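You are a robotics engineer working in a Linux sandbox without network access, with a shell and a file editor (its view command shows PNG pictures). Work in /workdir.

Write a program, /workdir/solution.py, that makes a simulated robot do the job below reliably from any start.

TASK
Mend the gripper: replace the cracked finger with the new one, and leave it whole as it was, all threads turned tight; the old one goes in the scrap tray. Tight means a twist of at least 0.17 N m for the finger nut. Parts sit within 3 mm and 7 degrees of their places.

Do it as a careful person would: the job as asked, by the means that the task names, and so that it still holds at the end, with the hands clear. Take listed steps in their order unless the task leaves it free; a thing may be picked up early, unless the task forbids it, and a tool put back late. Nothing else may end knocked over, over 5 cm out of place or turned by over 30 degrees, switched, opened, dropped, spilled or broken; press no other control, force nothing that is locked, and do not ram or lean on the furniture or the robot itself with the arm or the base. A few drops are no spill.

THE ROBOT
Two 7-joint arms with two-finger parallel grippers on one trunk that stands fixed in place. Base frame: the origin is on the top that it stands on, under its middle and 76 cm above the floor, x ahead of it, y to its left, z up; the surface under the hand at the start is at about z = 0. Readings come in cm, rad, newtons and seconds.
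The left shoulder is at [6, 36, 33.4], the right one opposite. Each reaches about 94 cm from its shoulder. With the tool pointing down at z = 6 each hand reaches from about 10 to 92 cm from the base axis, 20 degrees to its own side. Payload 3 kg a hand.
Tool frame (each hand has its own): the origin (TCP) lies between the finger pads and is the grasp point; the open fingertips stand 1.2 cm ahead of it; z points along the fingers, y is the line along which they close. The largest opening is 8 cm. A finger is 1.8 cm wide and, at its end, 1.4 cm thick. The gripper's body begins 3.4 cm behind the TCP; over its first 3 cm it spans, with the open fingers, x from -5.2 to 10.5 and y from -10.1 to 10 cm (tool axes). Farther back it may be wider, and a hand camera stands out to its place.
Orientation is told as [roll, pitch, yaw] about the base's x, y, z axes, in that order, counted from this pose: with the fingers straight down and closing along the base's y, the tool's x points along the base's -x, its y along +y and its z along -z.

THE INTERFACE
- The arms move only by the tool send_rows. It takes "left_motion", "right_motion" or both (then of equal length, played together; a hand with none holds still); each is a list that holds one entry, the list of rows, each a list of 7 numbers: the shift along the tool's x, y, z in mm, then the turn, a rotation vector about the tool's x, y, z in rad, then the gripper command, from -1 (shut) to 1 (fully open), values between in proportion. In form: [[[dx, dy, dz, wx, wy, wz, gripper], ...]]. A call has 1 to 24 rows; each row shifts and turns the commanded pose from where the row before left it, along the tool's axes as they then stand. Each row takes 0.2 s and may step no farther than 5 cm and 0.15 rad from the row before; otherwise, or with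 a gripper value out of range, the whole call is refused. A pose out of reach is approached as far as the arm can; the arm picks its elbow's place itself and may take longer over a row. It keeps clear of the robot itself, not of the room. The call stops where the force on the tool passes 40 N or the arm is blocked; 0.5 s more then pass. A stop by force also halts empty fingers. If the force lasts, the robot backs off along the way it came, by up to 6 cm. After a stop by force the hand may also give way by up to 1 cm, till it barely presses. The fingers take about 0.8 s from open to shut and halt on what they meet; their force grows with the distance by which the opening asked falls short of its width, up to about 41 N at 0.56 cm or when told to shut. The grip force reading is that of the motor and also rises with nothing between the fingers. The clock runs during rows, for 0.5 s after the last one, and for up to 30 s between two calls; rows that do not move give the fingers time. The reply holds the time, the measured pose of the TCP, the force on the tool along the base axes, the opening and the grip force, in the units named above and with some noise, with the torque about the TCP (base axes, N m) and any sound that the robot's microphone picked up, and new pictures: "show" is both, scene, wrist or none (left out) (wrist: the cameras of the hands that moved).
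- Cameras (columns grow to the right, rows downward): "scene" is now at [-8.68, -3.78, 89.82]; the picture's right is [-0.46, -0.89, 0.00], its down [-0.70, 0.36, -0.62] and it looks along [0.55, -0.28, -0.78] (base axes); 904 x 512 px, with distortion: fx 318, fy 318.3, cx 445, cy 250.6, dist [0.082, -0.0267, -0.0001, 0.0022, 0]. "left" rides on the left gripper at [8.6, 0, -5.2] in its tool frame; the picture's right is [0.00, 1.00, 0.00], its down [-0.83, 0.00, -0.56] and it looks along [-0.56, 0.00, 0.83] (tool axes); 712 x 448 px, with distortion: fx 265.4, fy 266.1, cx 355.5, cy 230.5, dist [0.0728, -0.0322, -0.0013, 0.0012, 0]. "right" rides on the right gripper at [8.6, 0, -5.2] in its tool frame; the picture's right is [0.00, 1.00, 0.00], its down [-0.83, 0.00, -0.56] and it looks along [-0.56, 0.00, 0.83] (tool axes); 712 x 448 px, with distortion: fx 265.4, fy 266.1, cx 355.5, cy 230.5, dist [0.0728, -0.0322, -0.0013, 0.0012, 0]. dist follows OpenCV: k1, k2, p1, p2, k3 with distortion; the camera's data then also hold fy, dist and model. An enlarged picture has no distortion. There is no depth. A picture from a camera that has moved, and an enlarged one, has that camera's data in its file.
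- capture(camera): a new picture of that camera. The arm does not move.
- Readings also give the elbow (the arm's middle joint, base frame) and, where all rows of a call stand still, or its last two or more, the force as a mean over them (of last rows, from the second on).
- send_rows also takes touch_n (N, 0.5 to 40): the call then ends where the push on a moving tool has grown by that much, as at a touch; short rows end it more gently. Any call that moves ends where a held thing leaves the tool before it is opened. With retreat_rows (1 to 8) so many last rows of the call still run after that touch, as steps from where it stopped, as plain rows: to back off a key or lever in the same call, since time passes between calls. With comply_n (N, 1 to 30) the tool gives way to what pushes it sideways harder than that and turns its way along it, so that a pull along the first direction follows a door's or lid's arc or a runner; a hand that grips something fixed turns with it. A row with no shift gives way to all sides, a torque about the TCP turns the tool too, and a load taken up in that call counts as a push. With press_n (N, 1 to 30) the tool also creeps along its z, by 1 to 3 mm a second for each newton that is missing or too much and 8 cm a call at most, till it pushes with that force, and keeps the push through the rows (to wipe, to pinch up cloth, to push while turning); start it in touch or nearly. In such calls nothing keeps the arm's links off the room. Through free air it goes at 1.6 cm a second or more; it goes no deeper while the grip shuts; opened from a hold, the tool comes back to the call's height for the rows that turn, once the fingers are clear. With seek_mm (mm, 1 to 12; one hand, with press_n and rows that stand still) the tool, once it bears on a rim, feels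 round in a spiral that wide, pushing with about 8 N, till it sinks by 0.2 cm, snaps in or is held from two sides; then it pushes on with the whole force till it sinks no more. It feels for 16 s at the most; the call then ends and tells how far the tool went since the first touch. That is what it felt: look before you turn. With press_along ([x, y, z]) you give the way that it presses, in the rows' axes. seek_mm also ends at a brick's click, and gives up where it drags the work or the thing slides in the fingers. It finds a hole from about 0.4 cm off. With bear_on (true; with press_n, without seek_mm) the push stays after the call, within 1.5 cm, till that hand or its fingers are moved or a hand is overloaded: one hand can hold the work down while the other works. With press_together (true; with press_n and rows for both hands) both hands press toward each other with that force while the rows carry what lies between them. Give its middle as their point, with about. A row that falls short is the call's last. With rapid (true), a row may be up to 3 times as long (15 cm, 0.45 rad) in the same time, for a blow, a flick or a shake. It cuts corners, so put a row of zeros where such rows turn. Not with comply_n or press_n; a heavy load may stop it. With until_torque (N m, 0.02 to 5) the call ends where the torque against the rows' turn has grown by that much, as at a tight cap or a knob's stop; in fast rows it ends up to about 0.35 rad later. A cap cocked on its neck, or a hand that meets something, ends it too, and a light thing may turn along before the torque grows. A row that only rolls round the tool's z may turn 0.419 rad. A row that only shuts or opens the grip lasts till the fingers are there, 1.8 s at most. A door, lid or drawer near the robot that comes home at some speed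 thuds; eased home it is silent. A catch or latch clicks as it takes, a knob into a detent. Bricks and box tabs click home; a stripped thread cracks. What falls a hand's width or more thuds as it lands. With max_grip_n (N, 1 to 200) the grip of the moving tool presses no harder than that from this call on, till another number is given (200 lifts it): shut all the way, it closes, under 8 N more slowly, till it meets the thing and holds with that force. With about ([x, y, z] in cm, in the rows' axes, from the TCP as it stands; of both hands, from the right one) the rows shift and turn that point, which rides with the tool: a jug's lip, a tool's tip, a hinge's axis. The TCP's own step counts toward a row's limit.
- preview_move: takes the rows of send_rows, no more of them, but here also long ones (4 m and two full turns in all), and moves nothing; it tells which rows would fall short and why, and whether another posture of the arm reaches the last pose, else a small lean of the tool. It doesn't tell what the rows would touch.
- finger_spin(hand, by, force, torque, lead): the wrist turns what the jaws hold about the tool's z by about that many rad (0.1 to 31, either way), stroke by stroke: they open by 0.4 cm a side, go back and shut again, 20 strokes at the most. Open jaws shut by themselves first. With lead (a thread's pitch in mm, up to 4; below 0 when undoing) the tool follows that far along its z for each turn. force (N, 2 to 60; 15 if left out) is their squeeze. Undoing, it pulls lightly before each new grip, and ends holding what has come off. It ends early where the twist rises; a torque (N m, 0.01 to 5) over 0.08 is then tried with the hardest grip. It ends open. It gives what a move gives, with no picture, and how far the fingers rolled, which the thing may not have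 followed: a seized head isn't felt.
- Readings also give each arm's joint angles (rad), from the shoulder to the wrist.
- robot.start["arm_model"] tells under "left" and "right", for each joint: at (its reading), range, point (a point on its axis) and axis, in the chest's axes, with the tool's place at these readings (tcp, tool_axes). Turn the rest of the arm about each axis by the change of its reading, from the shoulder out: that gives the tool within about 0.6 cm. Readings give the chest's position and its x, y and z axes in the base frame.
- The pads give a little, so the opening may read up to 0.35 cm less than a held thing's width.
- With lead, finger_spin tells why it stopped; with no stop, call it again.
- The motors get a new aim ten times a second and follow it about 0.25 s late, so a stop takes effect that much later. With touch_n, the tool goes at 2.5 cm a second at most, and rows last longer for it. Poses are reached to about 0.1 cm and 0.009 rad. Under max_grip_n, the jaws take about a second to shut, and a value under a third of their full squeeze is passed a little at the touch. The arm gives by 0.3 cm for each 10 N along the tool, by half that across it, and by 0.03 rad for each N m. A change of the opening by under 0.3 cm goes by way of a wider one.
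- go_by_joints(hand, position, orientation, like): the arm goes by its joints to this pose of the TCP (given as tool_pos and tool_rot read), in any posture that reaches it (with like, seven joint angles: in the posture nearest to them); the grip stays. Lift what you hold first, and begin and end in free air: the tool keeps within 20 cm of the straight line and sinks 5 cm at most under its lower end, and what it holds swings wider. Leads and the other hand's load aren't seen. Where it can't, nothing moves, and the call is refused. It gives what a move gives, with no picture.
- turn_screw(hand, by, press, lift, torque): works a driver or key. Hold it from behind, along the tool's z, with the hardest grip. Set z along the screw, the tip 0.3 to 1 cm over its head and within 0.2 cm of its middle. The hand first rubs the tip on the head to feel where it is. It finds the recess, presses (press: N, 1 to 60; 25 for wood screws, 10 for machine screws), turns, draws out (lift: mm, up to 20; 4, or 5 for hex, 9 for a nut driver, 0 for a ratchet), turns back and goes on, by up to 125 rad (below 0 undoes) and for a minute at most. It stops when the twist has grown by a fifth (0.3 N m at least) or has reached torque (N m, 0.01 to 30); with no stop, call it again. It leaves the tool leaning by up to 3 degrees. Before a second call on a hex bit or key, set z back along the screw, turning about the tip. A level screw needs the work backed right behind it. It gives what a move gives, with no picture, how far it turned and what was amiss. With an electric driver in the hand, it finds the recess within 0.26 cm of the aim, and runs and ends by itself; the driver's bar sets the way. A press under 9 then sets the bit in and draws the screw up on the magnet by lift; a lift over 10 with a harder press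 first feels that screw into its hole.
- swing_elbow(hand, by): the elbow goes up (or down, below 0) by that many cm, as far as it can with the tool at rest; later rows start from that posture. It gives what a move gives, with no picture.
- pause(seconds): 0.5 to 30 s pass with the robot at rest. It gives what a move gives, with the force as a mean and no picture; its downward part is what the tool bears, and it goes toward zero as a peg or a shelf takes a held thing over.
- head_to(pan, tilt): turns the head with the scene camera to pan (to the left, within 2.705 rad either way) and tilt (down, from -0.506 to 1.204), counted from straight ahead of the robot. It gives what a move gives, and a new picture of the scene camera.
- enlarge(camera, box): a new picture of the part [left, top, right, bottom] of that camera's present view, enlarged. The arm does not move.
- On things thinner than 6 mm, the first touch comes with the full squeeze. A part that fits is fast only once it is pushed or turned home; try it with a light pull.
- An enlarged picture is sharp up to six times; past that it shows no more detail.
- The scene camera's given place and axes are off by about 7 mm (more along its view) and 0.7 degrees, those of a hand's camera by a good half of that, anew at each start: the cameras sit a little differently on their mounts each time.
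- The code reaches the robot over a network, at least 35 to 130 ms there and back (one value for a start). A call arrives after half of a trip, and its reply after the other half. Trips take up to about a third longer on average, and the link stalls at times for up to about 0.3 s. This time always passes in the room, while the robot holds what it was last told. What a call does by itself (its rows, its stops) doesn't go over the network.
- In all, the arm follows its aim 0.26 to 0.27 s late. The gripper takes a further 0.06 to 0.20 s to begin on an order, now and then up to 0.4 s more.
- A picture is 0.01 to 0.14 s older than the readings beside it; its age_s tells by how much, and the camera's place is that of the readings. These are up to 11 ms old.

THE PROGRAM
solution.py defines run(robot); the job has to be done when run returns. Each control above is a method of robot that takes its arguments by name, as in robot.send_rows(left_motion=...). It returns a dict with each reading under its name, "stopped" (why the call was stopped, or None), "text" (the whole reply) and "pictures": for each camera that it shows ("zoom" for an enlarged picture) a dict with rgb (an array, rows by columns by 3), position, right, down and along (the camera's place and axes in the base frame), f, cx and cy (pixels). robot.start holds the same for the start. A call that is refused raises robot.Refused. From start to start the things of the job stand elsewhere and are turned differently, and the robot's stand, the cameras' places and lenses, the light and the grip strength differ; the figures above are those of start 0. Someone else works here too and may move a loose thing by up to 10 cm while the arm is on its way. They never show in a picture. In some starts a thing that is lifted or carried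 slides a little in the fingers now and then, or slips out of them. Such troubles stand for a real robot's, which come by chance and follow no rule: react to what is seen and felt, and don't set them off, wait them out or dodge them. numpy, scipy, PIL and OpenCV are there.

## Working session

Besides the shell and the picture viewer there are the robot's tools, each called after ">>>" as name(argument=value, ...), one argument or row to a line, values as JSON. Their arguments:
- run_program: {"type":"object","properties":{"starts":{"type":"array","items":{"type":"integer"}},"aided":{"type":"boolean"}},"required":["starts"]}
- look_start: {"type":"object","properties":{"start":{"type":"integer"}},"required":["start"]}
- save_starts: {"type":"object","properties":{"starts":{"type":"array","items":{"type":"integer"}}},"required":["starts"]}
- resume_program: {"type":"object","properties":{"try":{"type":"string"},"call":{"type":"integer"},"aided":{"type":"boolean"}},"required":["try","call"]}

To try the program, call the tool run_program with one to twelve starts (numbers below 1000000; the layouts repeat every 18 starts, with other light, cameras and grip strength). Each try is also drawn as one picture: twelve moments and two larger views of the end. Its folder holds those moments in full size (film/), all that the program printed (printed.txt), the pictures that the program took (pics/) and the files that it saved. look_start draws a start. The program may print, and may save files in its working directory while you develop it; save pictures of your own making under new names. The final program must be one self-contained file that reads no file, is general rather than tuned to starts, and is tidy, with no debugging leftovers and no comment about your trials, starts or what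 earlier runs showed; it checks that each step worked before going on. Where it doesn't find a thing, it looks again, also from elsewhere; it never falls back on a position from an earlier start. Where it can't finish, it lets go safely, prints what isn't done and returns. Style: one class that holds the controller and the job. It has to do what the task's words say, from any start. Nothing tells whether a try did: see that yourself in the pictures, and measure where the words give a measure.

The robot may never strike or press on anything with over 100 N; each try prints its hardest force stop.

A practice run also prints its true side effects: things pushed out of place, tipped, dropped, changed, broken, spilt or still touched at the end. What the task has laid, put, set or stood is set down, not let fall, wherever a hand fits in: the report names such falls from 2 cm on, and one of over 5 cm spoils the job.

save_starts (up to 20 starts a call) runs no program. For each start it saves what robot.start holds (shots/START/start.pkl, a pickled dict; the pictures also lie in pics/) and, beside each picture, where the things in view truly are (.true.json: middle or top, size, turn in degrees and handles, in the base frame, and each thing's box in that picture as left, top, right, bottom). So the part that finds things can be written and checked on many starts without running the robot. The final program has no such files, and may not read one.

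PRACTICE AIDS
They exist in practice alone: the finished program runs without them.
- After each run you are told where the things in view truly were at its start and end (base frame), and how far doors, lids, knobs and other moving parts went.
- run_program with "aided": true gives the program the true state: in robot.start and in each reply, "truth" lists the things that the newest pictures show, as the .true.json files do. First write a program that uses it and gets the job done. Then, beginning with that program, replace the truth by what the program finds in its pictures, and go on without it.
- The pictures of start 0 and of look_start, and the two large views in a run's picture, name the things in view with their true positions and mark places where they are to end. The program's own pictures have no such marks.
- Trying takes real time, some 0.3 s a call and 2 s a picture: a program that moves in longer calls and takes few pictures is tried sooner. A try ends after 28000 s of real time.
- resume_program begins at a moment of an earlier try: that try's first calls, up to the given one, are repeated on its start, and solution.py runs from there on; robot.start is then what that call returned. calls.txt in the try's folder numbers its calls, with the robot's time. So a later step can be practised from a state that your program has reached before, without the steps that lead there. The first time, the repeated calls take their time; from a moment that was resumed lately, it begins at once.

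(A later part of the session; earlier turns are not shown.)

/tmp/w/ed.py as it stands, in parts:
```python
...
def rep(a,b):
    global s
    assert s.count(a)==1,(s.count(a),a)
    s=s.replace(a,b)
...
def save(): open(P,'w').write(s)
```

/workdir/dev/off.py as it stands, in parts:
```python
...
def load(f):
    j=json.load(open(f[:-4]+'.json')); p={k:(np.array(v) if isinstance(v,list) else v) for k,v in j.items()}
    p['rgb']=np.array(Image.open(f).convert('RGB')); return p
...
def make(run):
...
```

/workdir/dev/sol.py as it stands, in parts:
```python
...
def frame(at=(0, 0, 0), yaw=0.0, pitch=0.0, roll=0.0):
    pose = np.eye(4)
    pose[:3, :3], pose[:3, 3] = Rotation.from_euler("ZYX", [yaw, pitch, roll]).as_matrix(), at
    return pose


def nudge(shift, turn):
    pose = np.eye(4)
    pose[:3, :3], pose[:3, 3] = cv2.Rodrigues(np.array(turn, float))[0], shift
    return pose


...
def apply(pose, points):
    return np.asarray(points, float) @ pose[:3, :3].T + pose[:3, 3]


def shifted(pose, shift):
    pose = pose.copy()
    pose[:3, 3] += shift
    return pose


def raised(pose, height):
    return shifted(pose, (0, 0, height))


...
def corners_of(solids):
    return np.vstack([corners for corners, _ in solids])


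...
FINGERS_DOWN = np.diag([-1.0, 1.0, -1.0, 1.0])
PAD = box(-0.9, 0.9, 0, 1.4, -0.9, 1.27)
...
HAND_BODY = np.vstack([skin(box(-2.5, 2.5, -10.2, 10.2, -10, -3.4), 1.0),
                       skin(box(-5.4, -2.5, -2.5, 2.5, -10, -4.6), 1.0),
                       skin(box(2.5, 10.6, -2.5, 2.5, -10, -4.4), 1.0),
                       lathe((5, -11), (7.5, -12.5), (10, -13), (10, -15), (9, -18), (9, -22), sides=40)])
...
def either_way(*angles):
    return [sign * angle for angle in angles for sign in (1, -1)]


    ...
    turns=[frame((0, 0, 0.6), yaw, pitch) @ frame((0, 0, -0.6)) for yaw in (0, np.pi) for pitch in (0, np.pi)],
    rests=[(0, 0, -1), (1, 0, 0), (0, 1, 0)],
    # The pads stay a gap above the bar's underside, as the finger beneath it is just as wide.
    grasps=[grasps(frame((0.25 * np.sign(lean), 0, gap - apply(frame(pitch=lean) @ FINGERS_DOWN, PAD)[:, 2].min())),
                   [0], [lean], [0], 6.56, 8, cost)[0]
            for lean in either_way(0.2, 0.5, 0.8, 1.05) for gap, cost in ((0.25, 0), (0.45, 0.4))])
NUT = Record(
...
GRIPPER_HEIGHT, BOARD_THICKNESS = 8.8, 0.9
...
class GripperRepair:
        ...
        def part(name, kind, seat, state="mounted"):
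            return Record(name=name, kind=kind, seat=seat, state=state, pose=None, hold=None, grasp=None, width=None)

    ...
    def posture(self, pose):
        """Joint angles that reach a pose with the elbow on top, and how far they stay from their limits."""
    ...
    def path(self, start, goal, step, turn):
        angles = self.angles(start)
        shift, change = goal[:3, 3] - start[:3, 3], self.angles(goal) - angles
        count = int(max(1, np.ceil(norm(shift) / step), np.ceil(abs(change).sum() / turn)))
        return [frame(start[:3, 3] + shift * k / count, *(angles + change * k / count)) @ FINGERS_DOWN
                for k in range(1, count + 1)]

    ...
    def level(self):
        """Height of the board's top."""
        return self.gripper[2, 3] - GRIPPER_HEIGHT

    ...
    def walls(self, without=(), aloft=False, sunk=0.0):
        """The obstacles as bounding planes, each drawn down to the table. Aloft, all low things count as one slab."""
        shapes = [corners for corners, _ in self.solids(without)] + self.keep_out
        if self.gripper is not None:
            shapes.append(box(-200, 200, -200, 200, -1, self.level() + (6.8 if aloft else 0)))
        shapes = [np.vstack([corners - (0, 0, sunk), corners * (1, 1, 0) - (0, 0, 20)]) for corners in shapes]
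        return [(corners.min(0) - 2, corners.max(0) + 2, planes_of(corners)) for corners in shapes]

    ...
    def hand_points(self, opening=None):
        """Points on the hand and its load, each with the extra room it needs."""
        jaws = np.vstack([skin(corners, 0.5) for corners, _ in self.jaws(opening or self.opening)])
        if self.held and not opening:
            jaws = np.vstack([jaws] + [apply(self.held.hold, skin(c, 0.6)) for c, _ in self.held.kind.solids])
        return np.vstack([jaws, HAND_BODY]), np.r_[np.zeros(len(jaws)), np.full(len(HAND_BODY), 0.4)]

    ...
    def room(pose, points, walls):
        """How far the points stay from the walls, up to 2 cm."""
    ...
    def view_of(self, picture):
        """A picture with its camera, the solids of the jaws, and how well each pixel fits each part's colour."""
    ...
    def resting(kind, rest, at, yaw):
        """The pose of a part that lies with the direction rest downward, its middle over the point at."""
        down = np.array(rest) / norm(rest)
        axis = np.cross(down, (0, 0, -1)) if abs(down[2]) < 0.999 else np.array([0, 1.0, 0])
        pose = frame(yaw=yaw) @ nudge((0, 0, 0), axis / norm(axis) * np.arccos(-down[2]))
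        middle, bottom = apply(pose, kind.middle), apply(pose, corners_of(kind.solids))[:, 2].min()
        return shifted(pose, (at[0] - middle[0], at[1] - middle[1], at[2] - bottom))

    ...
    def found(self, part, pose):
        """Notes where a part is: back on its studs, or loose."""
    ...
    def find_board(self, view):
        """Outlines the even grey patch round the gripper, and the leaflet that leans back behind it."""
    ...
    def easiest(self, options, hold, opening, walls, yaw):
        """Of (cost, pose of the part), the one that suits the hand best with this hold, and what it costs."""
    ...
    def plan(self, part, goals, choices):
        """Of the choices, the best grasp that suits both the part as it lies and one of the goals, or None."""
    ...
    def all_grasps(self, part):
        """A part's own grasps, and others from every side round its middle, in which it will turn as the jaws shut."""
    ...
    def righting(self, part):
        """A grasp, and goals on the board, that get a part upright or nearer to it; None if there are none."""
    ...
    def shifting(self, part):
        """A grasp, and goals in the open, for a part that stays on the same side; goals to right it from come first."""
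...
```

```bash
cd /workdir && sed -n 940,1452p dev/sol.py
```

```text
        def model(x, view):
            back = view.camera @ inv(view.nominal @ nudge(x[:3], x[3:6]))
            return [(corners, None if part is self.old else colour) for part, pose in zip(mounted, poses(x))
                    for corners, colour in placed(back @ pose, part.kind.solids)]

        spread = np.r_[[0.5] * 3, [0.02] * 3, 3, 3, 3, 0.3, np.ravel([self.play(part)[[0, 1, 3]] for part in mounted])]
        x = self.solve(views, pairs, model, np.zeros(len(spread)), spread, 3)
        x = self.fit(views, model, spread, reaches=(6, 4), x=x)
        self.mount_error, self.gripper = nudge(x[:3], x[3:6]), start @ frame(x[6:9], x[9])
        for part, pose in zip(mounted, poses(x)):
            part.pose = pose
        for view in views:
            view.camera = view.nominal @ self.mount_error
        support = self.support(views, model(x, views[0]), [])
        self.log("calibrated", len(views), x[:6].round(4), self.pp(self.gripper), round(support, 2), x[10:].round(2))  #D
        if len(views) < 4 or support < 0.45:
            self.mount_error = np.eye(4)
            raise RuntimeError("the pictures of the gripper do not agree")

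    @staticmethod
    def play(part):
        """How far a mounted part may sit off its seat: along x, y and z, and turned."""
        return np.array([0.004, 0.004, 0.02, 1e-4] if part.kind is NUT else [0.03, 0.03, 0.02, 0.01])

    def inspect(self, side=1, fresh=None):
        """Measures one side of the gripper from three directions, and makes sure that the part fresh is on it."""
        middle = apply(self.gripper, (side * STUD_X, 0, 0))
        yaws = np.mean(self.yaw_range(middle)) + np.array([-2.1, 0, 2.1])
        if self.angles(self.aim)[0] > yaws[1]:
            yaws = yaws[::-1]
        self.travel(frame(middle + (0, 0, 11.5), yaws[0]) @ FINGERS_DOWN, 8)
        views = []
        for yaw in yaws:
            self.roll(self.angles(self.aim)[0] - yaw)
            views.append(self.picture(apply(self.gripper, box(3.2, 8.6, -3.6, 3.6, 0, 5.9) * (side, 1, 1)), 6))
        shown = [p for p in self.parts if p.state == "mounted" and p.seat[0, 3] * side > 0]
        pivot, studs = self.gripper @ frame((side * STUD_X, 0, 0)), placed(self.gripper, self.studs(side))

        def poses(x):
            change = pivot @ frame(x[:3], x[3]) @ inv(pivot)
            return change, [change @ self.gripper @ raised(part.seat, (inv(self.gripper) @ part.pose)[2, 3] - part.seat[2, 3])
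                            @ nudge(own[:3], (0, 0, own[3])) for part, own in zip(shown, x[4:].reshape(-1, 4))]

        def model(x, _):
            change, found = poses(x)
            return placed(change, studs) + [s for part, pose in zip(shown, found) for s in placed(pose, part.kind.solids)]

        others = [s for p in self.parts if p.state in ("mounted", "loose") and not any(p is q for q in shown)
                  for s in placed(p.pose, p.kind.solids)]
        spread = np.r_[0.3, 0.3, 0.02, 0.02, np.ravel([self.play(p) * ((4, 4, 10, 2) if p is fresh else 1) for p in shown])]
        x = self.fit(views, model, spread, others, reaches=(20, 12, 6, 4))
        support = self.support(views, model(x, None), others)
        self.log("  inspect", side, x[:4].round(3), "support", round(support, 2), x[4:].round(2))  #D
        self.draw(views[1], model(x, None), "inspect")  #D
        if support < 0.4:
            before = self.gripper
            self.find_gripper()
            if fresh is not None and np.allclose(apply(before, (STUD_X, 0, 0)), apply(self.gripper, (STUD_X, 0, 0)), atol=0.6):
                fresh.state = "lost"
            raise RuntimeError("the gripper does not look as expected")
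        change, found = poses(x)
        self.place_gripper(change @ self.gripper)
        for part, pose in zip(shown, found):
            part.pose = pose
        if fresh is not None:
            support = self.support(views, placed(fresh.pose, fresh.kind.solids), self.solids([fresh]))
            self.log("   fresh", fresh.name, self.pp(inv(self.gripper @ fresh.seat) @ fresh.pose), round(support, 2))  #D
            if support < 0.4:
                fresh.state = "lost"
                raise RuntimeError(f"the {fresh.name} is not on its studs")

    def survey(self):
        """Finds the gripper and the board, and measures the camera."""
        self.find_board(self.find_gripper())
        self.calibrate()

    def measure_hold(self, part):
        """Looks how the part sits in the jaws, where it may have slid."""
        kind = part.kind
        view = self.picture(apply(self.tool() @ part.hold, corners_of(kind.solids)), 22)
        view.load = []
        # A nut mirrors the jaws, so its outline counts for nothing in front of them.
        others, pivot = self.solids() + [(corners, "brass") for corners, _ in view.jaws], frame((0, 0, 0.4))
        spread = [0.1, 0.03, 0.1, 0.004, 0.05, 0.004] if kind is NUT else [0.3, 0.1, 0.3, 0.02, 0.1, 0.03]
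        cut = self.cutout(view, part, apply(view.tool @ part.hold, kind.middle))
        slides = [adjusted(part.hold, pivot, (x, 0, z, 0, turn, 0)) for x in np.linspace(-0.9, 0.9, 7)
                  for z in np.linspace(-0.3, 1.2, 6) for turn in np.linspace(-0.6, 0.6, 9)]
        best = (0, None)
        for guess in (part.hold, max(slides, key=lambda hold: self.likeness(cut, part, view.tool @ hold)[0])):
            x = self.fit([view], lambda x, _: placed(view.tool @ adjusted(guess, pivot, x), kind.solids), spread, others)
            hold = adjusted(guess, pivot, x)
            support = self.support([view], placed(view.tool @ hold, kind.solids), others)
            self.log("   hold", part.name, self.pp(hold @ part.grasp.pose), "support", round(support, 2), "w", self.now["right_grip_width"])  #D
            if support > best[0] + 0.03:
                best = support, hold
            if support > 0.8:
                break
        if best[0] > 0.4:
            part.hold = best[1]
        self.draw(view, placed(view.tool @ part.hold, kind.solids), "hold")  #D

    # ------------------------------------------------------------ picking and placing

    def seats(self, part):
        """The poses in which a part can be put on its studs."""
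        seat = raised(self.gripper @ part.seat, THREAD_LENGTH * (part.kind is NUT))
        return [(0, seat @ turn) for turn in part.kind.turns]

    def free_spots(self, part, downs=((0, 0, -1),), count=24):
        """Poses to set a part down in, one of downs downward: near the work, clear of the board's rim and of things."""
        work, spots, size = apply(self.gripper, (STUD_X, 0, 0))[:2], [], 0.85 * size_of(part.kind)
        shapes = [cv2.convexHull(corners[:, :2].astype(np.float32)) for corners, _ in self.solids([part])]
        for x in np.arange(-36, 36, 2.0):
            for y in np.arange(-24, 24, 2.0):
                at = apply(self.gripper, (x, y, -GRIPPER_HEIGHT))
                rim = cv2.pointPolygonTest(self.board, tuple(at[:2]), True) - size
                gap = min(-cv2.pointPolygonTest(shape, tuple(at[:2]), True) for shape in shapes) - size
                housing = -cv2.pointPolygonTest(shapes[0], tuple(at[:2]), True)
                if rim > 1 and gap > 2.5 and housing > 6:
                    spots.append((0.02 * norm(at[:2] - work) + 0.08 * max(0, 6 - rim) + 0.1 * max(0, 6 - gap)
                                  + 0.15 * max(0, 12.5 - housing), at))
        return [(cost, self.resting(part.kind, down, at, yaw)) for cost, at in sorted(spots, key=first)[:count]
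                for down in downs for yaw in yaw_of(self.gripper) + np.arange(8) * np.pi / 4]

    def tray_spots(self, part):
        return [(0.3 * abs(y) + (k > 0), self.resting(part.kind, rest, apply(self.tray.pose, (0, y, TRAY_FLOOR)), yaw))
                for k, rest in enumerate(part.kind.rests) for y in (0, -2, 2)
                for yaw in yaw_of(self.tray.pose) + np.arange(4) * np.pi / 2]

    def easiest(self, options, hold, opening, walls, yaw):
        """Of (cost, pose of the part), the one that suits the hand best with this hold, and what it costs."""
        ranked = []
        for cost, pose in options:
            tool = pose @ inv(hold)
            if tool[2, 2] < -0.35:
                ranked.append((cost + 0.08 * abs(self.angles(tool)[0] - yaw), np.arccos(min(1, -tool[2, 2])), pose))
        best = (np.inf, None)
        for cost, lean, pose in sorted(ranked, key=lambda r: r[0] + r[1]):
            if cost + lean >= best[0]:
                break
            best = min(best, (cost + self.strain(pose @ inv(hold), opening, walls), pose), key=first)
        return best

    def plan(self, part, goals, choices):
        """Of the choices, the best grasp that suits both the part as it lies and one of the goals, or None."""
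        here, there, best = self.walls(), self.walls([part], sunk=0.15), (np.inf, None, None)
        poses, yaw = [(0, part.pose @ turn) for turn in part.kind.turns], self.angles(self.aim)[0]
        for grasp in sorted(choices, key=lambda choice: choice.cost):
            if grasp.cost < best[0]:
                cost, pose = self.easiest(poses, inv(grasp.pose), grasp.opening, here, yaw)
                if cost + grasp.cost < best[0]:
                    cost += grasp.cost + self.easiest(goals, inv(grasp.pose), grasp.opening, there,
                                                      self.angles(pose @ grasp.pose)[0])[0]
                    best = min(best, (cost, grasp, pose), key=first)
        if best[1] is not None:
            part.pose = best[2]
            self.log("  plan", part.name, round(best[0], 2), "grasp", self.pp(best[1].pose @ FINGERS_DOWN), best[1].width, "tool", self.pp(part.pose @ best[1].pose @ FINGERS_DOWN))  #D
        return best[1]

    def all_grasps(self, part):
        """A part's own grasps, and others from every side round its middle, in which it will turn as the jaws shut."""
        middle, found = frame(apply(part.pose, part.kind.middle)), list(part.kind.grasps)
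        corners = apply(inv(middle) @ part.pose, corners_of(part.kind.solids))
        for yaw in np.arange(24) * np.pi / 12:
            opening = 2 * abs(corners @ (-np.sin(yaw), np.cos(yaw), 0)).max() + 1
            if opening <= 8:
                found += grasps(inv(part.pose) @ middle, [yaw], (0, 0.3, -0.3, -0.6, -0.9), (0.6, 1.0), None, opening, opening)
        return found

    def righting(self, part):
        """A grasp, and goals on the board, that get a part upright or nearer to it; None if there are none."""
        tilt = np.arccos(min(1, max((part.pose @ turn)[2, 2] for turn in part.kind.turns)))
        for rest in part.kind.rests:
            if rest[2] == -1 or np.arccos(-rest[2]) < tilt - 0.3:
                flat = self.resting(part.kind, rest, (0, 0, 0), 0)[:3, :3]
                tipped = [frame(yaw=k * np.pi / 2, pitch=0.25)[:3, :3] @ (0, 0, -1) @ flat for k in range(4)]
                spots = self.free_spots(part, [rest], 12)
                spots += [(cost + 1, pose) for cost, pose in self.free_spots(part, tipped, 6)]
                grasp = self.plan(part, spots, part.kind.grasps)
                if grasp is not None:
                    return grasp, spots
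        return None

    def shifting(self, part):
        """A grasp, and goals in the open, for a part that stays on the same side; goals to right it from come first."""
        start, spots = part.pose, self.free_spots(part, [-part.pose[2, :3]])
        handy = []
        for cost, part.pose in spots[:16]:
            pose = part.pose
            if self.righting(part):
                handy.append((cost - 3, pose))
        part.pose = start
        grasp = self.plan(part, handy + spots, self.all_grasps(part))
        return grasp and (grasp, handy + spots)

    def fetch(self, part, goals):
        """Gets a part into the hand so that it can go to one of goals(part), by way of the board if it lies awkwardly."""
        for _ in range(6):
            if part.state == "lost":
                self.search(part)
            if part.state == "held":
                return
            grasp = self.plan(part, goals(part), self.all_grasps(part) if part is self.old else part.kind.grasps)
            if grasp is not None:
                return self.pick(part, grasp)
            detour = self.righting(part) or self.shifting(part)
            if not detour:
                break
            self.pick(part, detour[0])
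            self.set_down(part, detour[1])
        raise RuntimeError(f"the hand cannot get at the {part.name}")

    def hold(self, part, grasp):
        part.state, part.grasp, part.hold, part.width = "held", grasp, inv(grasp.pose), self.now["right_grip_width"]
        self.held = part

    def pick(self, part, grasp):
        """Grips a part, after a last look at a loose one, and lifts it gently."""
        self.travel(self.above(part.pose @ grasp.pose, 3, opening=grasp.opening), grasp.opening)
        mounted, part.state = part.state == "mounted", "lost"
        if not mounted:
            support, pose = self.refine([self.picture(apply(part.pose, corners_of(part.kind.solids)), 25)], part, part.pose)
            if support < 0.45:
                raise RuntimeError(f"the {part.name} is no longer where it was")
            part.pose = pose
        if not self.approach(part.pose @ grasp.pose, tolerance=0.05 if mounted else 0.1):
            raise RuntimeError(f"the hand met something on its way to the {part.name}")
        width = self.shut_jaws(part.kind.force)
        self.log("   shut", part.name, width, self.now["right_gripper_force"], self.now["right_ft_force"])  #D
        if width < 0.5 or (grasp.width and abs(width - grasp.width + 0.05) > 0.35):
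            self.open_jaws(grasp.opening)
            raise RuntimeError(f"the jaws missed the {part.name}")
        self.hold(part, grasp)
        lift = self.gripper[2, 3] + STUD_TOP + 0.5 - apply(part.pose, corners_of(part.kind.solids))[:, 2].min()
        if lift < 5 and not self.move(raised(self.aim, max(lift, 0.5)), step=0.3, touch_n=8):
            self.move(part.pose @ grasp.pose, step=0.3, touch_n=6)
            self.release(part)
            self.found(part, part.pose)
            raise RuntimeError(f"the {part.name} sticks on the studs")

    def release(self, part):
        """Opens the jaws and takes them up, clear of the part."""
        part.pose, part.state, self.held = self.tool() @ part.hold, "loose", None
        self.open_jaws(part.grasp.opening)
        self.move(self.above(self.aim, 3), step=2)

    def carry(self, part, goals, short):
        """Takes the held part over a goal that the hand can bring it to, or that short of. Gives the goal or None."""
        walls = self.walls(sunk=short)
        for _ in range(3):
            goal = self.easiest(goals, part.hold, part.grasp.opening, walls, self.angles(self.aim)[0])[1]
            if goal is None:
                break
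            self.travel(self.above(goal @ inv(part.hold), 3, 1.5))
            self.measure_hold(part)
            if self.strain(goal @ inv(part.hold), part.grasp.opening, walls) < np.inf:
                self.log("  carry", part.name, "goal", self.pp(goal), "tool", self.pp(goal @ inv(part.hold) @ FINGERS_DOWN))  #D
                return goal
        return None

    def set_down(self, part, goals):
        """Lowers the held part till the surface takes it, and looks how it stands."""
        goal = self.carry(part, goals, 0.4)
        if goal is None:
            goal = self.carry(part, self.free_spots(part, [part.hold[2, :3]]), 2)
        if goal is None:
            raise RuntimeError(f"there is no room to set the {part.name} down")
        tool = goal @ inv(part.hold)
        self.travel(self.above(tool, 3))
        if self.move(raised(tool, 0.7), step=0.5, touch_n=3):
            self.move(raised(tool, -1.3), step=0.12, touch_n=2.5)
        height = self.tool()[2, 3] - tool[2, 3]
        self.log("   set down", part.name, round(height, 2), self.now["right_ft_force"])  #D
        if abs(height) > 1.15:
            self.move(self.above(self.aim, 3))
            raise RuntimeError(f"the {part.name} found no footing")
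        self.release(part)
        pose = raised(part.pose, goal[2, 3] - part.pose[2, 3])
        support, part.pose = self.refine([self.picture(apply(pose, corners_of(part.kind.solids)), 25)], part, pose)
        if support < 0.55:
            part.state = "lost"

    def slide_on(self, part):
        """Puts the held part on its studs, trying slightly other places where it does not go on."""
        for attempt, offset in enumerate(np.array([(0, 0), (0, 0), (1, 0), (-1, 0), (0, 1), (0, -1)]) * 0.11):
            goal = self.carry(part, self.seats(part), 0.5)
            if goal is None:
                break
            tool = shifted(goal, self.gripper[:3, :3] @ (*offset, 0)) @ inv(part.hold)
            bottom = apply(goal, corners_of(part.kind.solids))[:, 2].min()
            depth, holes = self.gripper[2, 3] + STUD_TOP - bottom, apply(part.hold @ inv(goal), (*goal[:2, 3], bottom))
            self.travel(self.above(tool, 3))
            if self.approach(raised(tool, depth + 0.25), holes, 0.03):
                for _ in range(4):
                    self.move(raised(self.aim, tool[2, 3] - 0.3 - self.tool()[2, 3]), step=0.15, touch_n=4)
                    left = self.tool()[2, 3] - tool[2, 3]
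                    self.log("   slide_on", part.name, offset, "left", round(left, 2), "of", round(depth, 2), self.now["right_ft_force"], (self.tool() - tool)[:2, 3].round(2))  #D
                    if left < 0.2 or left > depth - 0.3:
                        break
                if attempt and left > depth - 0.25 and part is not self.new:
                    self.move(still=2, press_n=5, seek_mm=3, press_along=(-self.aim[2, :3]).round(3).tolist())
                    self.aim = self.tool()
                    left = self.aim[2, 3] - tool[2, 3]
                    self.log("   seek", part.name, "left", round(left, 2), self.now["right_ft_force"], (self.tool() - tool)[:2, 3].round(2))  #D
                if left < min(0.5, depth - 0.25):
                    self.release(part)
                    part.state, part.pose = "mounted", raised(self.gripper @ part.seat, THREAD_LENGTH * (part.kind is NUT))
                    return
            self.move(raised(self.aim, depth + 1), step=0.5)
        self.set_down(part, self.free_spots(part))
        raise RuntimeError(f"the {part.name} does not go on its studs")

    # ------------------------------------------------------------ the nuts

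    def hand_to_nut(self, nut, yaw):
        """Brings the open jaws down round the head of a mounted nut."""
        nut.pose = frame(nut.pose[:3, 3], yaw)
        tool = nut.pose @ NUT.grasps[0].pose
        self.travel(self.above(tool, 3, opening=NUT_OPENING), NUT_OPENING)
        if not self.approach(tool):
            raise RuntimeError("the hand met something on its way to a nut")
        return tool

    def grip_nut(self, force):
        if abs(self.shut_jaws(force) - NUT.grasps[0].width) > 0.25:
            self.open_jaws(NUT_OPENING)
            raise RuntimeError("the jaws missed a nut")

    def regrip(self, angle, tool):
        """Opens, rolls back and centres the jaws on the nut again."""
        self.opening = self.jaw_order = NUT_OPENING
        self.move()
        self.roll(angle)
        error = tool[:3, 3] - self.tool()[:3, 3]
        if norm(error) > 0.1:
            self.move(shifted(self.aim, 0.6 * error))

    def unscrew(self, nut):
        """Undoes a nut stroke by stroke, and ends holding it."""
        low, high = self.yaw_range(nut.pose[:3, 3])
        tool, lead = self.hand_to_nut(nut, low), (high - low) / (2 * np.pi) * THREAD_PITCH
        rise = (inv(self.gripper) @ nut.pose)[2, 3] - NUT_SEAT
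        for stroke in range(16):
            self.grip_nut(200 if stroke in (0, 12) else NUT.force)
            self.roll(low - high, -lead)
            self.log("   stroke", stroke, (self.tool() - tool)[:3, 3].round(2), self.now["right_ft_force"], self.now["right_ft_torque"], self.now["right_grip_width"])  #D
            if rise + lead < THREAD_LENGTH + 0.05:
                tool, nut.pose = raised(tool, lead), raised(nut.pose, lead)
            rise += lead
            if rise > THREAD_LENGTH and self.move(raised(self.aim, 1.0), step=0.25, touch_n=4):
                return self.hold(nut, NUT.grasps[0])
            self.regrip(high - low, tool)
        raise RuntimeError("a nut does not come off")

    def run_down(self, nut):
        """Turns a nut down with a light grip till it bears on the clamp bar."""
        low, high = self.yaw_range(nut.pose[:3, 3])
        tool, seat = self.hand_to_nut(nut, high), (self.gripper @ nut.seat @ NUT.grasps[0].pose)[2, 3]
        for stroke in range(14):
            self.grip_nut(20)
            free = self.roll(high - low, 0.1, until_torque=0.1)
            turned = high - self.angles(self.tool())[0]
            self.log("   stroke", stroke, round(turned, 2), (self.tool() - tool)[:3, 3].round(2), self.now["right_ft_force"], self.now["right_ft_torque"], self.now["right_grip_width"])  #D
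            drop = min(turned / (2 * np.pi) * THREAD_PITCH, tool[2, 3] - seat)
            tool, nut.pose = raised(tool, -drop), raised(nut.pose, -drop)
            if not free and turned < 1.2 and tool[2, 3] < seat + 0.2:
                break
            self.regrip(-turned, tool)
        self.open_jaws(NUT_OPENING)
        self.move(self.above(self.aim, 3))
        self.inspect(fresh=nut)
        if (inv(self.gripper) @ nut.pose)[2, 3] > NUT_SEAT + 0.15:
            raise RuntimeError("a nut has not gone down its thread")

    def tighten(self, nut):
        """Turns a nut on in short steps till the twist that it resists with is well over the one asked for."""
        tool = self.hand_to_nut(nut, np.mean(self.yaw_range(nut.pose[:3, 3])) + 0.8)
        for force in (TIGHTENING_GRIP, TIGHTENING_GRIP, 200, 200):
            self.grip_nut(force)
            twists = [0, 0]
            for _ in range(16):
                self.roll(0.08)
                twists.append(self.now["right_ft_torque"][2])
                if np.mean(twists[-3:]) > 1.5 * TIGHT and min(twists[-3:]) > TIGHT:
                    self.log("   tighten", force, self.now["right_gripper_force"], twists, self.now["right_ft_force"])  #D
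                    self.open_jaws(NUT_OPENING)
                    self.move(self.above(self.aim, 3))
                    return
            self.log("   tighten", force, self.now["right_gripper_force"], twists, self.now["right_ft_force"])  #D
            self.regrip(-16 * 0.08, tool)
        raise RuntimeError("a nut does not come tight")

    # ------------------------------------------------------------ the job

    def take_off(self, part):
        """Takes a part off the gripper and sets it down: the cracked finger in the tray, all else on the board."""
        spots = self.tray_spots if part is self.old else self.free_spots
        self.review()
        if part.state == "mounted":
            self.inspect(fresh=part)
            if part.kind is NUT:
                self.unscrew(part)
        self.fetch(part, spots)
        self.set_down(part, spots(part))
        if part is self.old and not self.scrapped():
            raise RuntimeError("the cracked finger is not in the tray")

    def scrapped(self):
        self.review()
        corners = apply(inv(self.tray.pose) @ self.old.pose, corners_of(OLD_FINGER.solids))
        return (abs(corners[:, :2]) < corners_of(TRAY.solids)[:, :2].max(0)).all() and corners[:, 2].min() < 1.2

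    def put_on(self, part):
        """Puts a part on its studs, and runs a nut down."""
        self.review()
        if part.state == "loose":
            self.inspect()
        if part.state != "mounted":
            self.fetch(part, self.seats)
            self.slide_on(part)
        self.inspect(fresh=part)
        if part.kind is NUT:
            self.run_down(part)

    def fasten(self, nuts):
        self.inspect(np.sign(nuts[0].seat[0, 3]))
        for nut in nuts:
            self.tighten(nut)

    def check(self):
        """A last look at the mended side and at the tray."""
        self.inspect()
        if not self.scrapped():
            self.take_off(self.old)

    def make_room(self):
        """Takes the left hand out of the way and gives the right arm an upright elbow."""
        start, park = self.tool("left"), self.shoulder * (1, -1, 1) + (39, -6, 9)
        shift = start[:3, :3].T @ (park - start[:3, 3])
        lift = start[:3, :3].T @ (0, 0, max(0, park[2] - start[2, 3]))
        rows = []
        for leg in (lift, shift - lift):
            count = int(norm(leg) // 4) + 1
            rows += [[*map(float, leg * 10 / count), 0, 0, 0, 1]] * count
        self.now = self.robot.send_rows(left_motion=[rows])
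        if self.now["stopped"]:
            raise RuntimeError("the left arm was stopped on its way")
        self.straighten()

    def back_off(self):
        """Gets the hand up into free air after a step has failed."""
        if not self.held and self.jaw_order == 0:
            self.open_jaws(min(8, self.now["right_grip_width"] + 1))
        self.move(self.above(self.aim, 0, room=6), step=1, touch_n=10)

    def run(self):
        steps = [("move the left arm aside", self.make_room), ("find the gripper", self.survey)]
        steps += [(f"take off the {part.name}", self.take_off, part) for part in (*self.nuts, self.bar, self.old)]
        steps += [(f"put on the {part.name}", self.put_on, part) for part in (self.new, self.bar, *self.nuts)]
        steps += [("tighten the new finger's nuts", self.fasten, self.nuts),
                  ("tighten the other finger's nuts", self.fasten, self.far_nuts), ("check the work", self.check)]
        failures = 0
        steps = steps[-getattr(self, "todo", 99):]  #D
        while steps and failures < 5:
            name, step, *arguments = steps[0]
            self.log("STEP", name); dump(self, len(steps))  #D
            try:
                if failures:
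                    self.back_off()
                step(*arguments)
                steps, failures = steps[1:], 0
            except (RuntimeError, ValueError, self.robot.Refused) as trouble:
                print(f"While trying to {name}: {trouble}.")
                self.log("TROUBLE", name, trouble)  #D
                if not isinstance(trouble, RuntimeError): import traceback; traceback.print_exc(file=LOG)  #D
                failures += 1
        self.withdraw()
        print("Not done: " + "; ".join(step[0] for step in steps) + "." if steps else "The gripper is mended.")

    def withdraw(self):
        """Sets down whatever the hand still holds and takes the hand clear."""
        for _ in range(3):
            try:
                self.back_off()
                if self.held:
                    self.set_down(self.held, self.free_spots(self.held))
                self.move(self.above(self.aim, 0, room=12))
                if self.gripper is not None: self.look_down(*self.gripper[:2, 3], 45); self.picture()  #D
                return
            except (RuntimeError, ValueError, self.robot.Refused) as trouble:
                print(f"While taking the hand clear: {trouble}.")


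import pickle, io, base64  #D
KINDS = dict(old=OLD_FINGER, new=NEW_FINGER, bar=BAR, nut=NUT, tray=TRAY)  #D
RESUME = None  #D
class P(pickle.Pickler):  #D
    def persistent_id(self, o): return next((k for k, v in KINDS.items() if v is o), None)  #D
class U(pickle.Unpickler):  #D
    def persistent_load(self, k): return KINDS[k]  #D
def dump(g, todo):  #D
    d = {k: v for k, v in g.__dict__.items() if k not in ("robot", "now", "lens")}  #D
    d["now"] = {k: v for k, v in g.now.items() if k not in ("pictures", "truth")}; d["todo"] = todo  #D
    d["lens"] = {**g.lens, "rgb": g.lens["rgb"].shape}  #D
    with open(f"state{g.now['t']:07.1f}.pkl", "wb") as f: P(f).dump(d)  #D
def restore(data, robot=None):  #D
    g = GripperRepair.__new__(GripperRepair); g.__dict__ = U(io.BytesIO(data)).load(); g.robot = robot  #D
    g.lens["rgb"] = np.zeros(g.lens["rgb"], np.uint8)  #D
    return g  #D
def run(robot):
    if RESUME: return restore(base64.b64decode(RESUME), robot).run()  #D
    GripperRepair(robot).run()
```

```bash
cd /workdir && sed -n 670,708p dev/sol.py; cat /tmp/w/t2.py; cat dev/off.py; cat dev/build.py; cat /tmp/w/ed.py; nproc; ls runs | tail -30
```

```text
    def patches(self, view, part):
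        """Patches of a part's colour that nothing known explains: the ray through each, and its area at depth one."""
        colour = part.kind.colour
        known = [solid for solid in self.solids([part]) if solid[1] == colour] + view.jaws + view.load
        known = cv2.dilate(self.paint(view, known, view.rgb.shape[:2]).astype(np.uint8), np.ones((7, 7)))
        mask = ((view.colours[colour] > 0.5) & (known == 0)).astype(np.uint8)
        _, _, stats, centres = cv2.connectedComponentsWithStats(cv2.morphologyEx(mask, cv2.MORPH_OPEN, np.ones((3, 3))))
        return [(ray, area / view.f ** 2) for ray, area in zip(self.rays(view, centres[1:]), stats[1:, cv2.CC_STAT_AREA])
                if area > 40]

    def sightings(self, views, part):
        """Points on or near the board at which both pictures show a patch of the part's colour and size."""
        eyes, size, found = [view.camera[:3, 3] for view in views], size_of(part.kind), []
        for pair in product(*(self.patches(view, part) for view in views)):
            point, gap = crossing(eyes, [ray for ray, _ in pair])
            areas = [area * ((point - eye) @ view.camera[:3, 2] / size) ** 2 for (_, area), eye, view in zip(pair, eyes, views)]
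            top = self.gripper[2, 3] + 8 if norm(point[:2] - self.gripper[:2, 3]) < 13 else self.level() + 6
            if (gap < 0.3 * size and -2 < point[2] < top and 0.2 < min(areas) and max(areas) < 4
                    and cv2.pointPolygonTest(self.board, tuple(point[:2]), True) > -25):
                found.append(point)
        return found

    def guesses(self, views, part, middle, turns=()):
        """For each way the part can lie, the pose that covers its colour round a point best, as (likeness, pose).

        The poses are then tilted by steps of the given sizes, for a part that leans on something.
        """
        kind, cuts = part.kind, [self.cutout(view, part, middle) for view in views]
        if min(cut.seen.sum() for cut in cuts) < 30:
            return []

        def centre(masks):
            rays = [self.rays(cut, np.argwhere(mask).mean(0)[None, ::-1])[0] for cut, mask in zip(cuts, masks)]
            return crossing([cut.camera[:3, 3] for cut in cuts], rays)[0]

        def centred(pose):
            pose = shifted(pose, target - apply(pose, kind.middle))
            shown = [self.likeness(cut, part, pose)[1] for cut in cuts]
import sys,time; sys.path.insert(0,'/workdir/dev')
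from off import *
GripperRepair.log=lambda self,*a: None
g,fs=make(sys.argv[2])
g.find_board(g.view_of(load(fs[0])))
g.found(g.tray,frame((39.6,-41.7,0.9),np.radians(45)))
rng=np.random.default_rng(int(sys.argv[3]))
g.aim=frame((55,-25,30))@FINGERS_DOWN
def trial(part,goals,pose):
    part.state,part.pose='loose',pose
    t=time.time(); chain=''
    for _ in range(6):
        gr=g.plan(part,goals(part),g.all_grasps(part) if part is g.old else part.kind.grasps)
        if gr is not None: chain+='D'; break
        d=g.righting(part); chain+='R' if d else 'S'; d=d or g.shifting(part)
        if not d: chain+='-FAIL'; break
        gr,spots=d; part.state='held'
        goal=g.easiest(spots,inv(gr.pose),gr.opening,g.walls(sunk=0.4),0)[1]; part.state='loose'
        down=-goal[2,:3]
        best=max(((np.dot(down,turn[:3,:3]@np.array(r)/norm(r)),turn[:3,:3]@np.array(r)) for r in part.kind.rests for turn in part.kind.turns),key=first)[1]
        d=goal[:3,:3]@best/norm(best); ax=np.cross(d,(0,0,-1)); 
        R=nudge((0,0,0),ax/max(norm(ax),1e-9)*np.arccos(np.clip(-d[2],-1,1)))
        mid=apply(goal,part.kind.middle); p=R@goal; p=shifted(p,mid-apply(p,part.kind.middle))
        part.pose=raised(p,g.level()-apply(p,corners_of(part.kind.solids))[:,2].min())
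    else: chain+='-LOOP'
    return f'{chain}({time.time()-t:.0f}s)'
for n in g.nuts+[g.bar,g.old]: n.state='lost'
for part,goals in ((g.new,g.seats),(g.old,g.tray_spots),(g.bar,g.seats),(g.nuts[0],g.seats)):
    for rest in part.kind.rests:
        out=[]
        for k in range(int(sys.argv[1])):
            u,v=[(rng.uniform(13,26),rng.uniform(-14,8)),(rng.uniform(-4,14),rng.uniform(-15,-9)),(rng.uniform(13,26),rng.uniform(-14,8)),(rng.uniform(0,12),rng.uniform(8,10))][k%4]
            yaw=rng.uniform(0,6.28)
            pose=g.resting(part.kind,rest,apply(g.gripper,(u,v,-GRIPPER_HEIGHT)),yaw)
            out.append(f'{u:.0f},{v:.0f}:'+trial(part,goals,pose))
        print(part.name,rest,*out,flush=True)
    part.state='lost'
# offline helpers: a GripperRepair with saved pictures
import sys,pickle,os,json,glob,re
os.makedirs('/tmp/w',exist_ok=True); os.chdir('/tmp/w'); sys.path.insert(0,'/workdir/dev')
import numpy as np, cv2, sol
from sol import *
from PIL import Image
def load(f):
    j=json.load(open(f[:-4]+'.json')); p={k:(np.array(v) if isinstance(v,list) else v) for k,v in j.items()}
    p['rgb']=np.array(Image.open(f).convert('RGB')); return p
class R: pass
def make(run):
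    d='/workdir/runs/'+run; r=R(); r.start=pickle.load(open('/workdir/shots/0/start.pkl','rb'))
    g=GripperRepair(r); g.mount[:3,3]=(8.6,0,-5.2)
    log=open(d+'/log.txt').read()
    line=[l for l in log.split('\n') if 'calibrated' in l][0]
    a=[np.array(x.split(),float) for x in re.findall(r'\[([^\]]*)\]',line)]
    g.mount_error=nudge(a[0][:3],a[0][3:]); g.place_gripper(frame(a[1][:3],np.radians(a[1][3])))
    g.board=apply(g.gripper,[(-28,11,0),(-28,-17,0),(28,-17,0),(28,11,0)])[:,:2].astype(np.float32)
    fs=sorted(glob.glob(d+'/pics/*_zoom.png'),key=lambda f:int(os.path.basename(f).split('_')[0]))
    g.view_of(load(fs[0]))
    return g,fs
import sys,base64,re
src=open('/workdir/dev/sol.py').read()
if len(sys.argv)>1 and sys.argv[1]=='final':
    src=''.join(l for l in src.splitlines(True) if not l.rstrip().endswith('#D'))
if len(sys.argv)>1 and sys.argv[1]=='resume':   # resume RUN TIME
    d='/workdir/runs/'+sys.argv[2]; t=float(sys.argv[3])
    src=src.replace('RESUME = None','RESUME = %r'%base64.b64encode(open(f'{d}/state{t:07.1f}.pkl','rb').read()).decode())
    print('call',[l.strip() for l in open(d+'/calls.txt') if re.match(r'\d+ [\d.]+ s',l) and float(l.split()[1])<=t+0.01][-1])
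open('/workdir/solution.py','w').write(src)
compile(src,'solution.py','exec'); print(len(src.splitlines()),'lines')
import re
P='/workdir/dev/sol.py'
s=open(P).read()
def rep(a,b):
    global s
    assert s.count(a)==1,(s.count(a),a)
    s=s.replace(a,b)
def method(name,new):
    """replace a whole method (with its decorator line kept)"""
    global s
    m=re.search(r'^    def %s\(.*?(?=^    def |^    @static|^    # -----|^def run)'%name,s,re.S|re.M)
    assert m,name
    tail='\n\n' if s[m.end():].startswith('def run') else '\n'
    s=s[:m.start()]+(new.strip('\n')+'\n'+tail if new.strip() else '')+s[m.end():]
def save(): open(P,'w').write(s)
2
008_start0
009_start0
009_start7
010_start0
011_start0
012_start0
013_start0
014_start0
015_start0
016_start0
017_start0
017_start1
017_start2
017_start3
017_start4
017_start5
018_start1
018_start11
018_start12
018_start13
018_start14
018_start2
018_start3
018_start4
018_start5
018_start6
018_start8
018_start9
019_start1
020_start8
```

```bash
cd /workdir && cat > /tmp/w/t3.py <<'EOF'
import sys,time; sys.path.insert(0,'/workdir/dev')
from off import *
GripperRepair.log=lambda self,*a: None
g,fs=make(sys.argv[2])
g.find_board(g.view_of(load(fs[0])))
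g.found(g.tray,frame((39.6,-41.7,0.9),np.radians(45)))
rng=np.random.default_rng(int(sys.argv[3]))
g.aim=frame((55,-25,30))@FINGERS_DOWN
def trial(part,goals,pose):
    part.state,part.pose='loose',pose
    t=time.time(); chain=''
    for _ in range(6):
        gr=g.plan(part,goals(part),g.all_grasps(part) if part is g.old else part.kind.grasps)
        if gr is not None: chain+='D'; break
        d=g.righting(part); chain+='R' if d else 'S'; d=d or g.shifting(part)
        if not d: chain+='-FAIL'; break
        gr,spots=d; part.state='held'
        goal=g.easiest(spots,inv(gr.pose),gr.opening,g.walls(sunk=0.4),0)[1]; part.state='loose'
        down=-goal[2,:3]
        best=max(((np.dot(down,turn[:3,:3]@np.array(r)/norm(r)),turn[:3,:3]@np.array(r)) for r in part.kind.rests for turn in part.kind.turns),key=first)[1]
        d=goal[:3,:3]@best/norm(best); ax=np.cross(d,(0,0,-1)); 
        R=nudge((0,0,0),ax/max(norm(ax),1e-9)*np.arccos(np.clip(-d[2],-1,1)))
        mid=apply(goal,part.kind.middle); p=R@goal; p=shifted(p,mid-apply(p,part.kind.middle))
        part.pose=raised(p,g.level()-apply(p,corners_of(part.kind.solids))[:,2].min())
        if chain.endswith('SSS'): chain+='-LOOP'; break
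    else: chain+='-LOOP'
    return f'{chain}({time.time()-t:.0f}s)'
for n in g.nuts+[g.bar,g.old]: n.state='lost'
if __name__=='__main__':
  for key in sys.argv[4:]:
    name,r=key.split(':'); part,goals={'new':(g.new,g.seats),'old':(g.old,g.tray_spots),'bar':(g.bar,g.seats),'nut':(g.nuts[0],g.seats)}[name]
    for rest in [part.kind.rests[int(c)] for c in r]:
        out=[]
        for k in range(int(sys.argv[1])):
            u,v=[(rng.uniform(13,26),rng.uniform(-14,8)),(rng.uniform(-4,14),rng.uniform(-15,-9)),(rng.uniform(13,26),rng.uniform(-14,8)),(rng.uniform(0,12),rng.uniform(8,10))][k%4]
            yaw=rng.uniform(0,6.28)
            pose=g.resting(part.kind,rest,apply(g.gripper,(u,v,-GRIPPER_HEIGHT)),yaw)
            out.append(f'{u:.0f},{v:.0f},{np.degrees(yaw):.0f}:'+trial(part,goals,pose))
        print(part.name,rest,*out,flush=True)
    part.state='lost'
EOF
timeout 550 python3 /tmp/w/t3.py 8 018_start3 1 nut:123 bar:12
```

```text
finger nut (0.98, 0, -0.19) 20,7,198:SD(31s) 6,-13,145:SD(31s) 19,8,195:SD(32s) 9,9,330:SD(32s) 14,-2,302:SD(32s) 10,-14,289:D(0s) 24,-4,232:D(0s) 12,8,174:SD(31s)
finger nut (1, 0, 0) 25,-5,238:SD(8s) -0,-10,114:SD(8s) 16,-5,137:SD(7s) 4,9,71:S-FAIL(10s) 26,-9,135:D(0s) 4,-11,132:SD(7s) 17,-1,285:SD(7s) 6,8,48:S-FAIL(10s)
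finger nut (0, 0, 1) 20,3,106:RSD(9s) 9,-14,351:RSD(9s) 18,7,273:RSD(9s) 6,10,103:SRSD(31s) 23,-4,306:RSD(9s) 7,-13,172:RSD(9s) 23,-1,217:RSD(9s) 9,9,220:RSD(9s)
clamp bar (1, 0, 0) 13,-10,52:SSS-LOOP(7s) -2,-15,344:SSS-LOOP(7s) 25,-14,34:SSS-LOOP(7s) 8,9,12:S-FAIL(3s) 19,1,167:SSS-LOOP(7s) -4,-10,122:SSS-LOOP(8s) 18,-12,42:SSS-LOOP(7s) 10,10,329:SSS-LOOP(7s)
clamp bar (0, 1, 0) 22,1,126:SSS-LOOP(9s) -1,-13,207:SSS-LOOP(10s) 18,-2,144:SSS-LOOP(9s) 2,10,1:SSS-LOOP(8s) 18,-13,290:SSS-LOOP(9s) 11,-11,226:SSS-LOOP(9s) 19,-2,100:SSS-LOOP(8s) 7,9,13:SSS-LOOP(8s)
```

```bash
cd /workdir && python3 - <<'EOF'
exec(open('/tmp/w/ed.py').read())
rep('''    rests=[(0, 0, -1), (1, 0, 0), (0, 1, 0)],
    # The pads stay a gap above the bar's underside, as the finger beneath it is just as wide.
    grasps=[grasps(frame((0.25 * np.sign(lean), 0, gap - apply(frame(pitch=lean) @ FINGERS_DOWN, PAD)[:, 2].min())),
                   [0], [lean], [0], 6.56, 8, cost)[0]
            for lean in either_way(0.2, 0.5, 0.8, 1.05) for gap, cost in ((0.25, 0), (0.45, 0.4))])''',
'''    rests=[(0, 0, -1), (1, 0, 0)],
    # The pads stay a gap above the bar's underside, as the finger beneath it is just as wide.
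    grasps=[grasps(frame((x * np.sign(lean), 0, gap - apply(frame(pitch=lean) @ FINGERS_DOWN, PAD)[:, 2].min())),
                   [0], [lean], [0], 6.56, 8, cost)[0]
            for lean in either_way(0.2, 0.5, 0.8, 1.05) for x, gap, cost in ((0.25, 0.25, 0), (0.25, 0.45, 0.4), (0.85, 0.25, 1.5))
            if x < abs(lean) + 0.1])''')
save()
EOF
cat > /tmp/w/t4.py <<'EOF'
import sys; sys.argv=['x','1','018_start3','1']
exec(open('/tmp/w/t3.py').read().split("if __name__")[0])
def why(pose,opening,walls):
    lean=np.arccos(np.clip(-pose[2,2],-1,1))
    if lean>1.2: return None
    pts=g.hand_points(opening); n=len(pts[0])-len(HAND_BODY)
    return f'lean{lean:.2f} jaws{g.room(pose,(pts[0][:n],pts[1][:n]),walls):.2f} body{g.room(pose,(pts[0][n:],pts[1][n:]),walls):.2f} sp{g.posture(pose)[1]:.2f}'
for part,rest in ((g.new,g.new.kind.rests[2]),(g.bar,(1,0,0))):
  part.state='loose'
  for yaw in np.arange(4)*np.pi/2+np.pi/4:
    part.pose=g.resting(part.kind,rest,apply(g.gripper,(19,-5,-GRIPPER_HEIGHT)),yaw)
    up=g.resting(part.kind,(0,0,-1),apply(g.gripper,(19,-5,-GRIPPER_HEIGHT)),yaw)
    for k,gr in enumerate(part.kind.grasps):
        a=why(part.pose@gr.pose,gr.opening,g.walls())
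        if a and '-' not in a.split('body')[0]: print(part.name,round(np.degrees(yaw)),k,gr.width,a,'| up',why(up@gr.pose,gr.opening,g.walls([part],sunk=.15)))
  part.state='lost'
EOF
python3 /tmp/w/t4.py | head -70
```

```text
new finger 45 42 1.2 lean1.03 jaws0.40 body-3.81 sp0.94 | up lean0.90 jaws2.00 body-0.59 sp0.66
new finger 45 44 1.2 lean0.78 jaws0.39 body-3.80 sp1.00 | up lean1.15 jaws2.00 body-3.00 sp0.34
new finger 45 50 1.2 lean1.03 jaws0.40 body-5.37 sp-0.48 | up lean0.90 jaws2.00 body2.00 sp0.66
new finger 45 52 1.2 lean0.78 jaws0.39 body-3.80 sp-0.29 | up lean1.15 jaws2.00 body1.14 sp0.34
new finger 135 42 1.2 lean1.03 jaws0.40 body-4.10 sp-2.22 | up lean0.90 jaws2.00 body-0.59 sp-1.00
new finger 135 44 1.2 lean0.78 jaws0.39 body-2.93 sp-1.92 | up lean1.15 jaws2.00 body-3.00 sp-1.00
new finger 135 50 1.2 lean1.03 jaws0.40 body-5.37 sp0.65 | up lean0.90 jaws2.00 body2.00 sp-1.00
new finger 135 52 1.2 lean0.78 jaws0.39 body-2.93 sp0.91 | up lean1.15 jaws2.00 body1.14 sp-1.00
new finger 225 42 1.2 lean1.03 jaws0.40 body-0.81 sp-1.00 | up lean0.90 jaws2.00 body-0.59 sp-0.18
new finger 225 44 1.2 lean0.78 jaws0.39 body1.02 sp-0.01 | up lean1.15 jaws2.00 body-3.00 sp-0.35
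new finger 225 50 1.2 lean1.03 jaws0.40 body-5.37 sp-1.00 | up lean0.90 jaws2.00 body1.61 sp0.92
new finger 225 52 1.2 lean0.78 jaws0.39 body-2.77 sp-0.01 | up lean1.15 jaws2.00 body1.14 sp0.86
new finger 315 42 1.2 lean1.03 jaws0.40 body-0.81 sp-1.00 | up lean0.90 jaws2.00 body-4.00 sp0.58
new finger 315 44 1.2 lean0.78 jaws0.39 body1.02 sp-1.00 | up lean1.15 jaws2.00 body-4.08 sp0.41
new finger 315 50 1.2 lean1.03 jaws0.40 body-5.37 sp-1.00 | up lean0.90 jaws2.00 body-3.35 sp-2.15
new finger 315 52 1.2 lean0.78 jaws0.39 body-2.77 sp-1.00 | up lean1.15 jaws2.00 body-4.08 sp-2.36
clamp bar 45 13 6.56 lean0.77 jaws0.18 body0.86 sp-1.00 | up lean0.80 jaws0.40 body-3.67 sp0.78
clamp bar 45 19 6.56 lean0.52 jaws0.17 body2.00 sp0.42 | up lean1.05 jaws0.40 body-5.59 sp0.53
clamp bar 135 13 6.56 lean0.77 jaws0.18 body-1.10 sp0.93 | up lean0.80 jaws0.40 body-3.01 sp0.50
clamp bar 135 19 6.56 lean0.52 jaws0.17 body-1.10 sp0.95 | up lean1.05 jaws0.40 body-5.59 sp-1.00
clamp bar 225 13 6.56 lean0.77 jaws0.18 body-3.67 sp-1.92 | up lean0.80 jaws0.40 body-3.01 sp-1.00
clamp bar 225 19 6.56 lean0.52 jaws0.17 body-1.39 sp-1.25 | up lean1.05 jaws0.40 body-5.59 sp-1.00
clamp bar 315 13 6.56 lean0.77 jaws0.18 body0.86 sp0.52 | up lean0.80 jaws0.40 body-3.01 sp-0.25
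clamp bar 315 19 6.56 lean0.52 jaws0.17 body1.47 sp0.74 | up lean1.05 jaws0.40 body-5.59 sp-0.43
```

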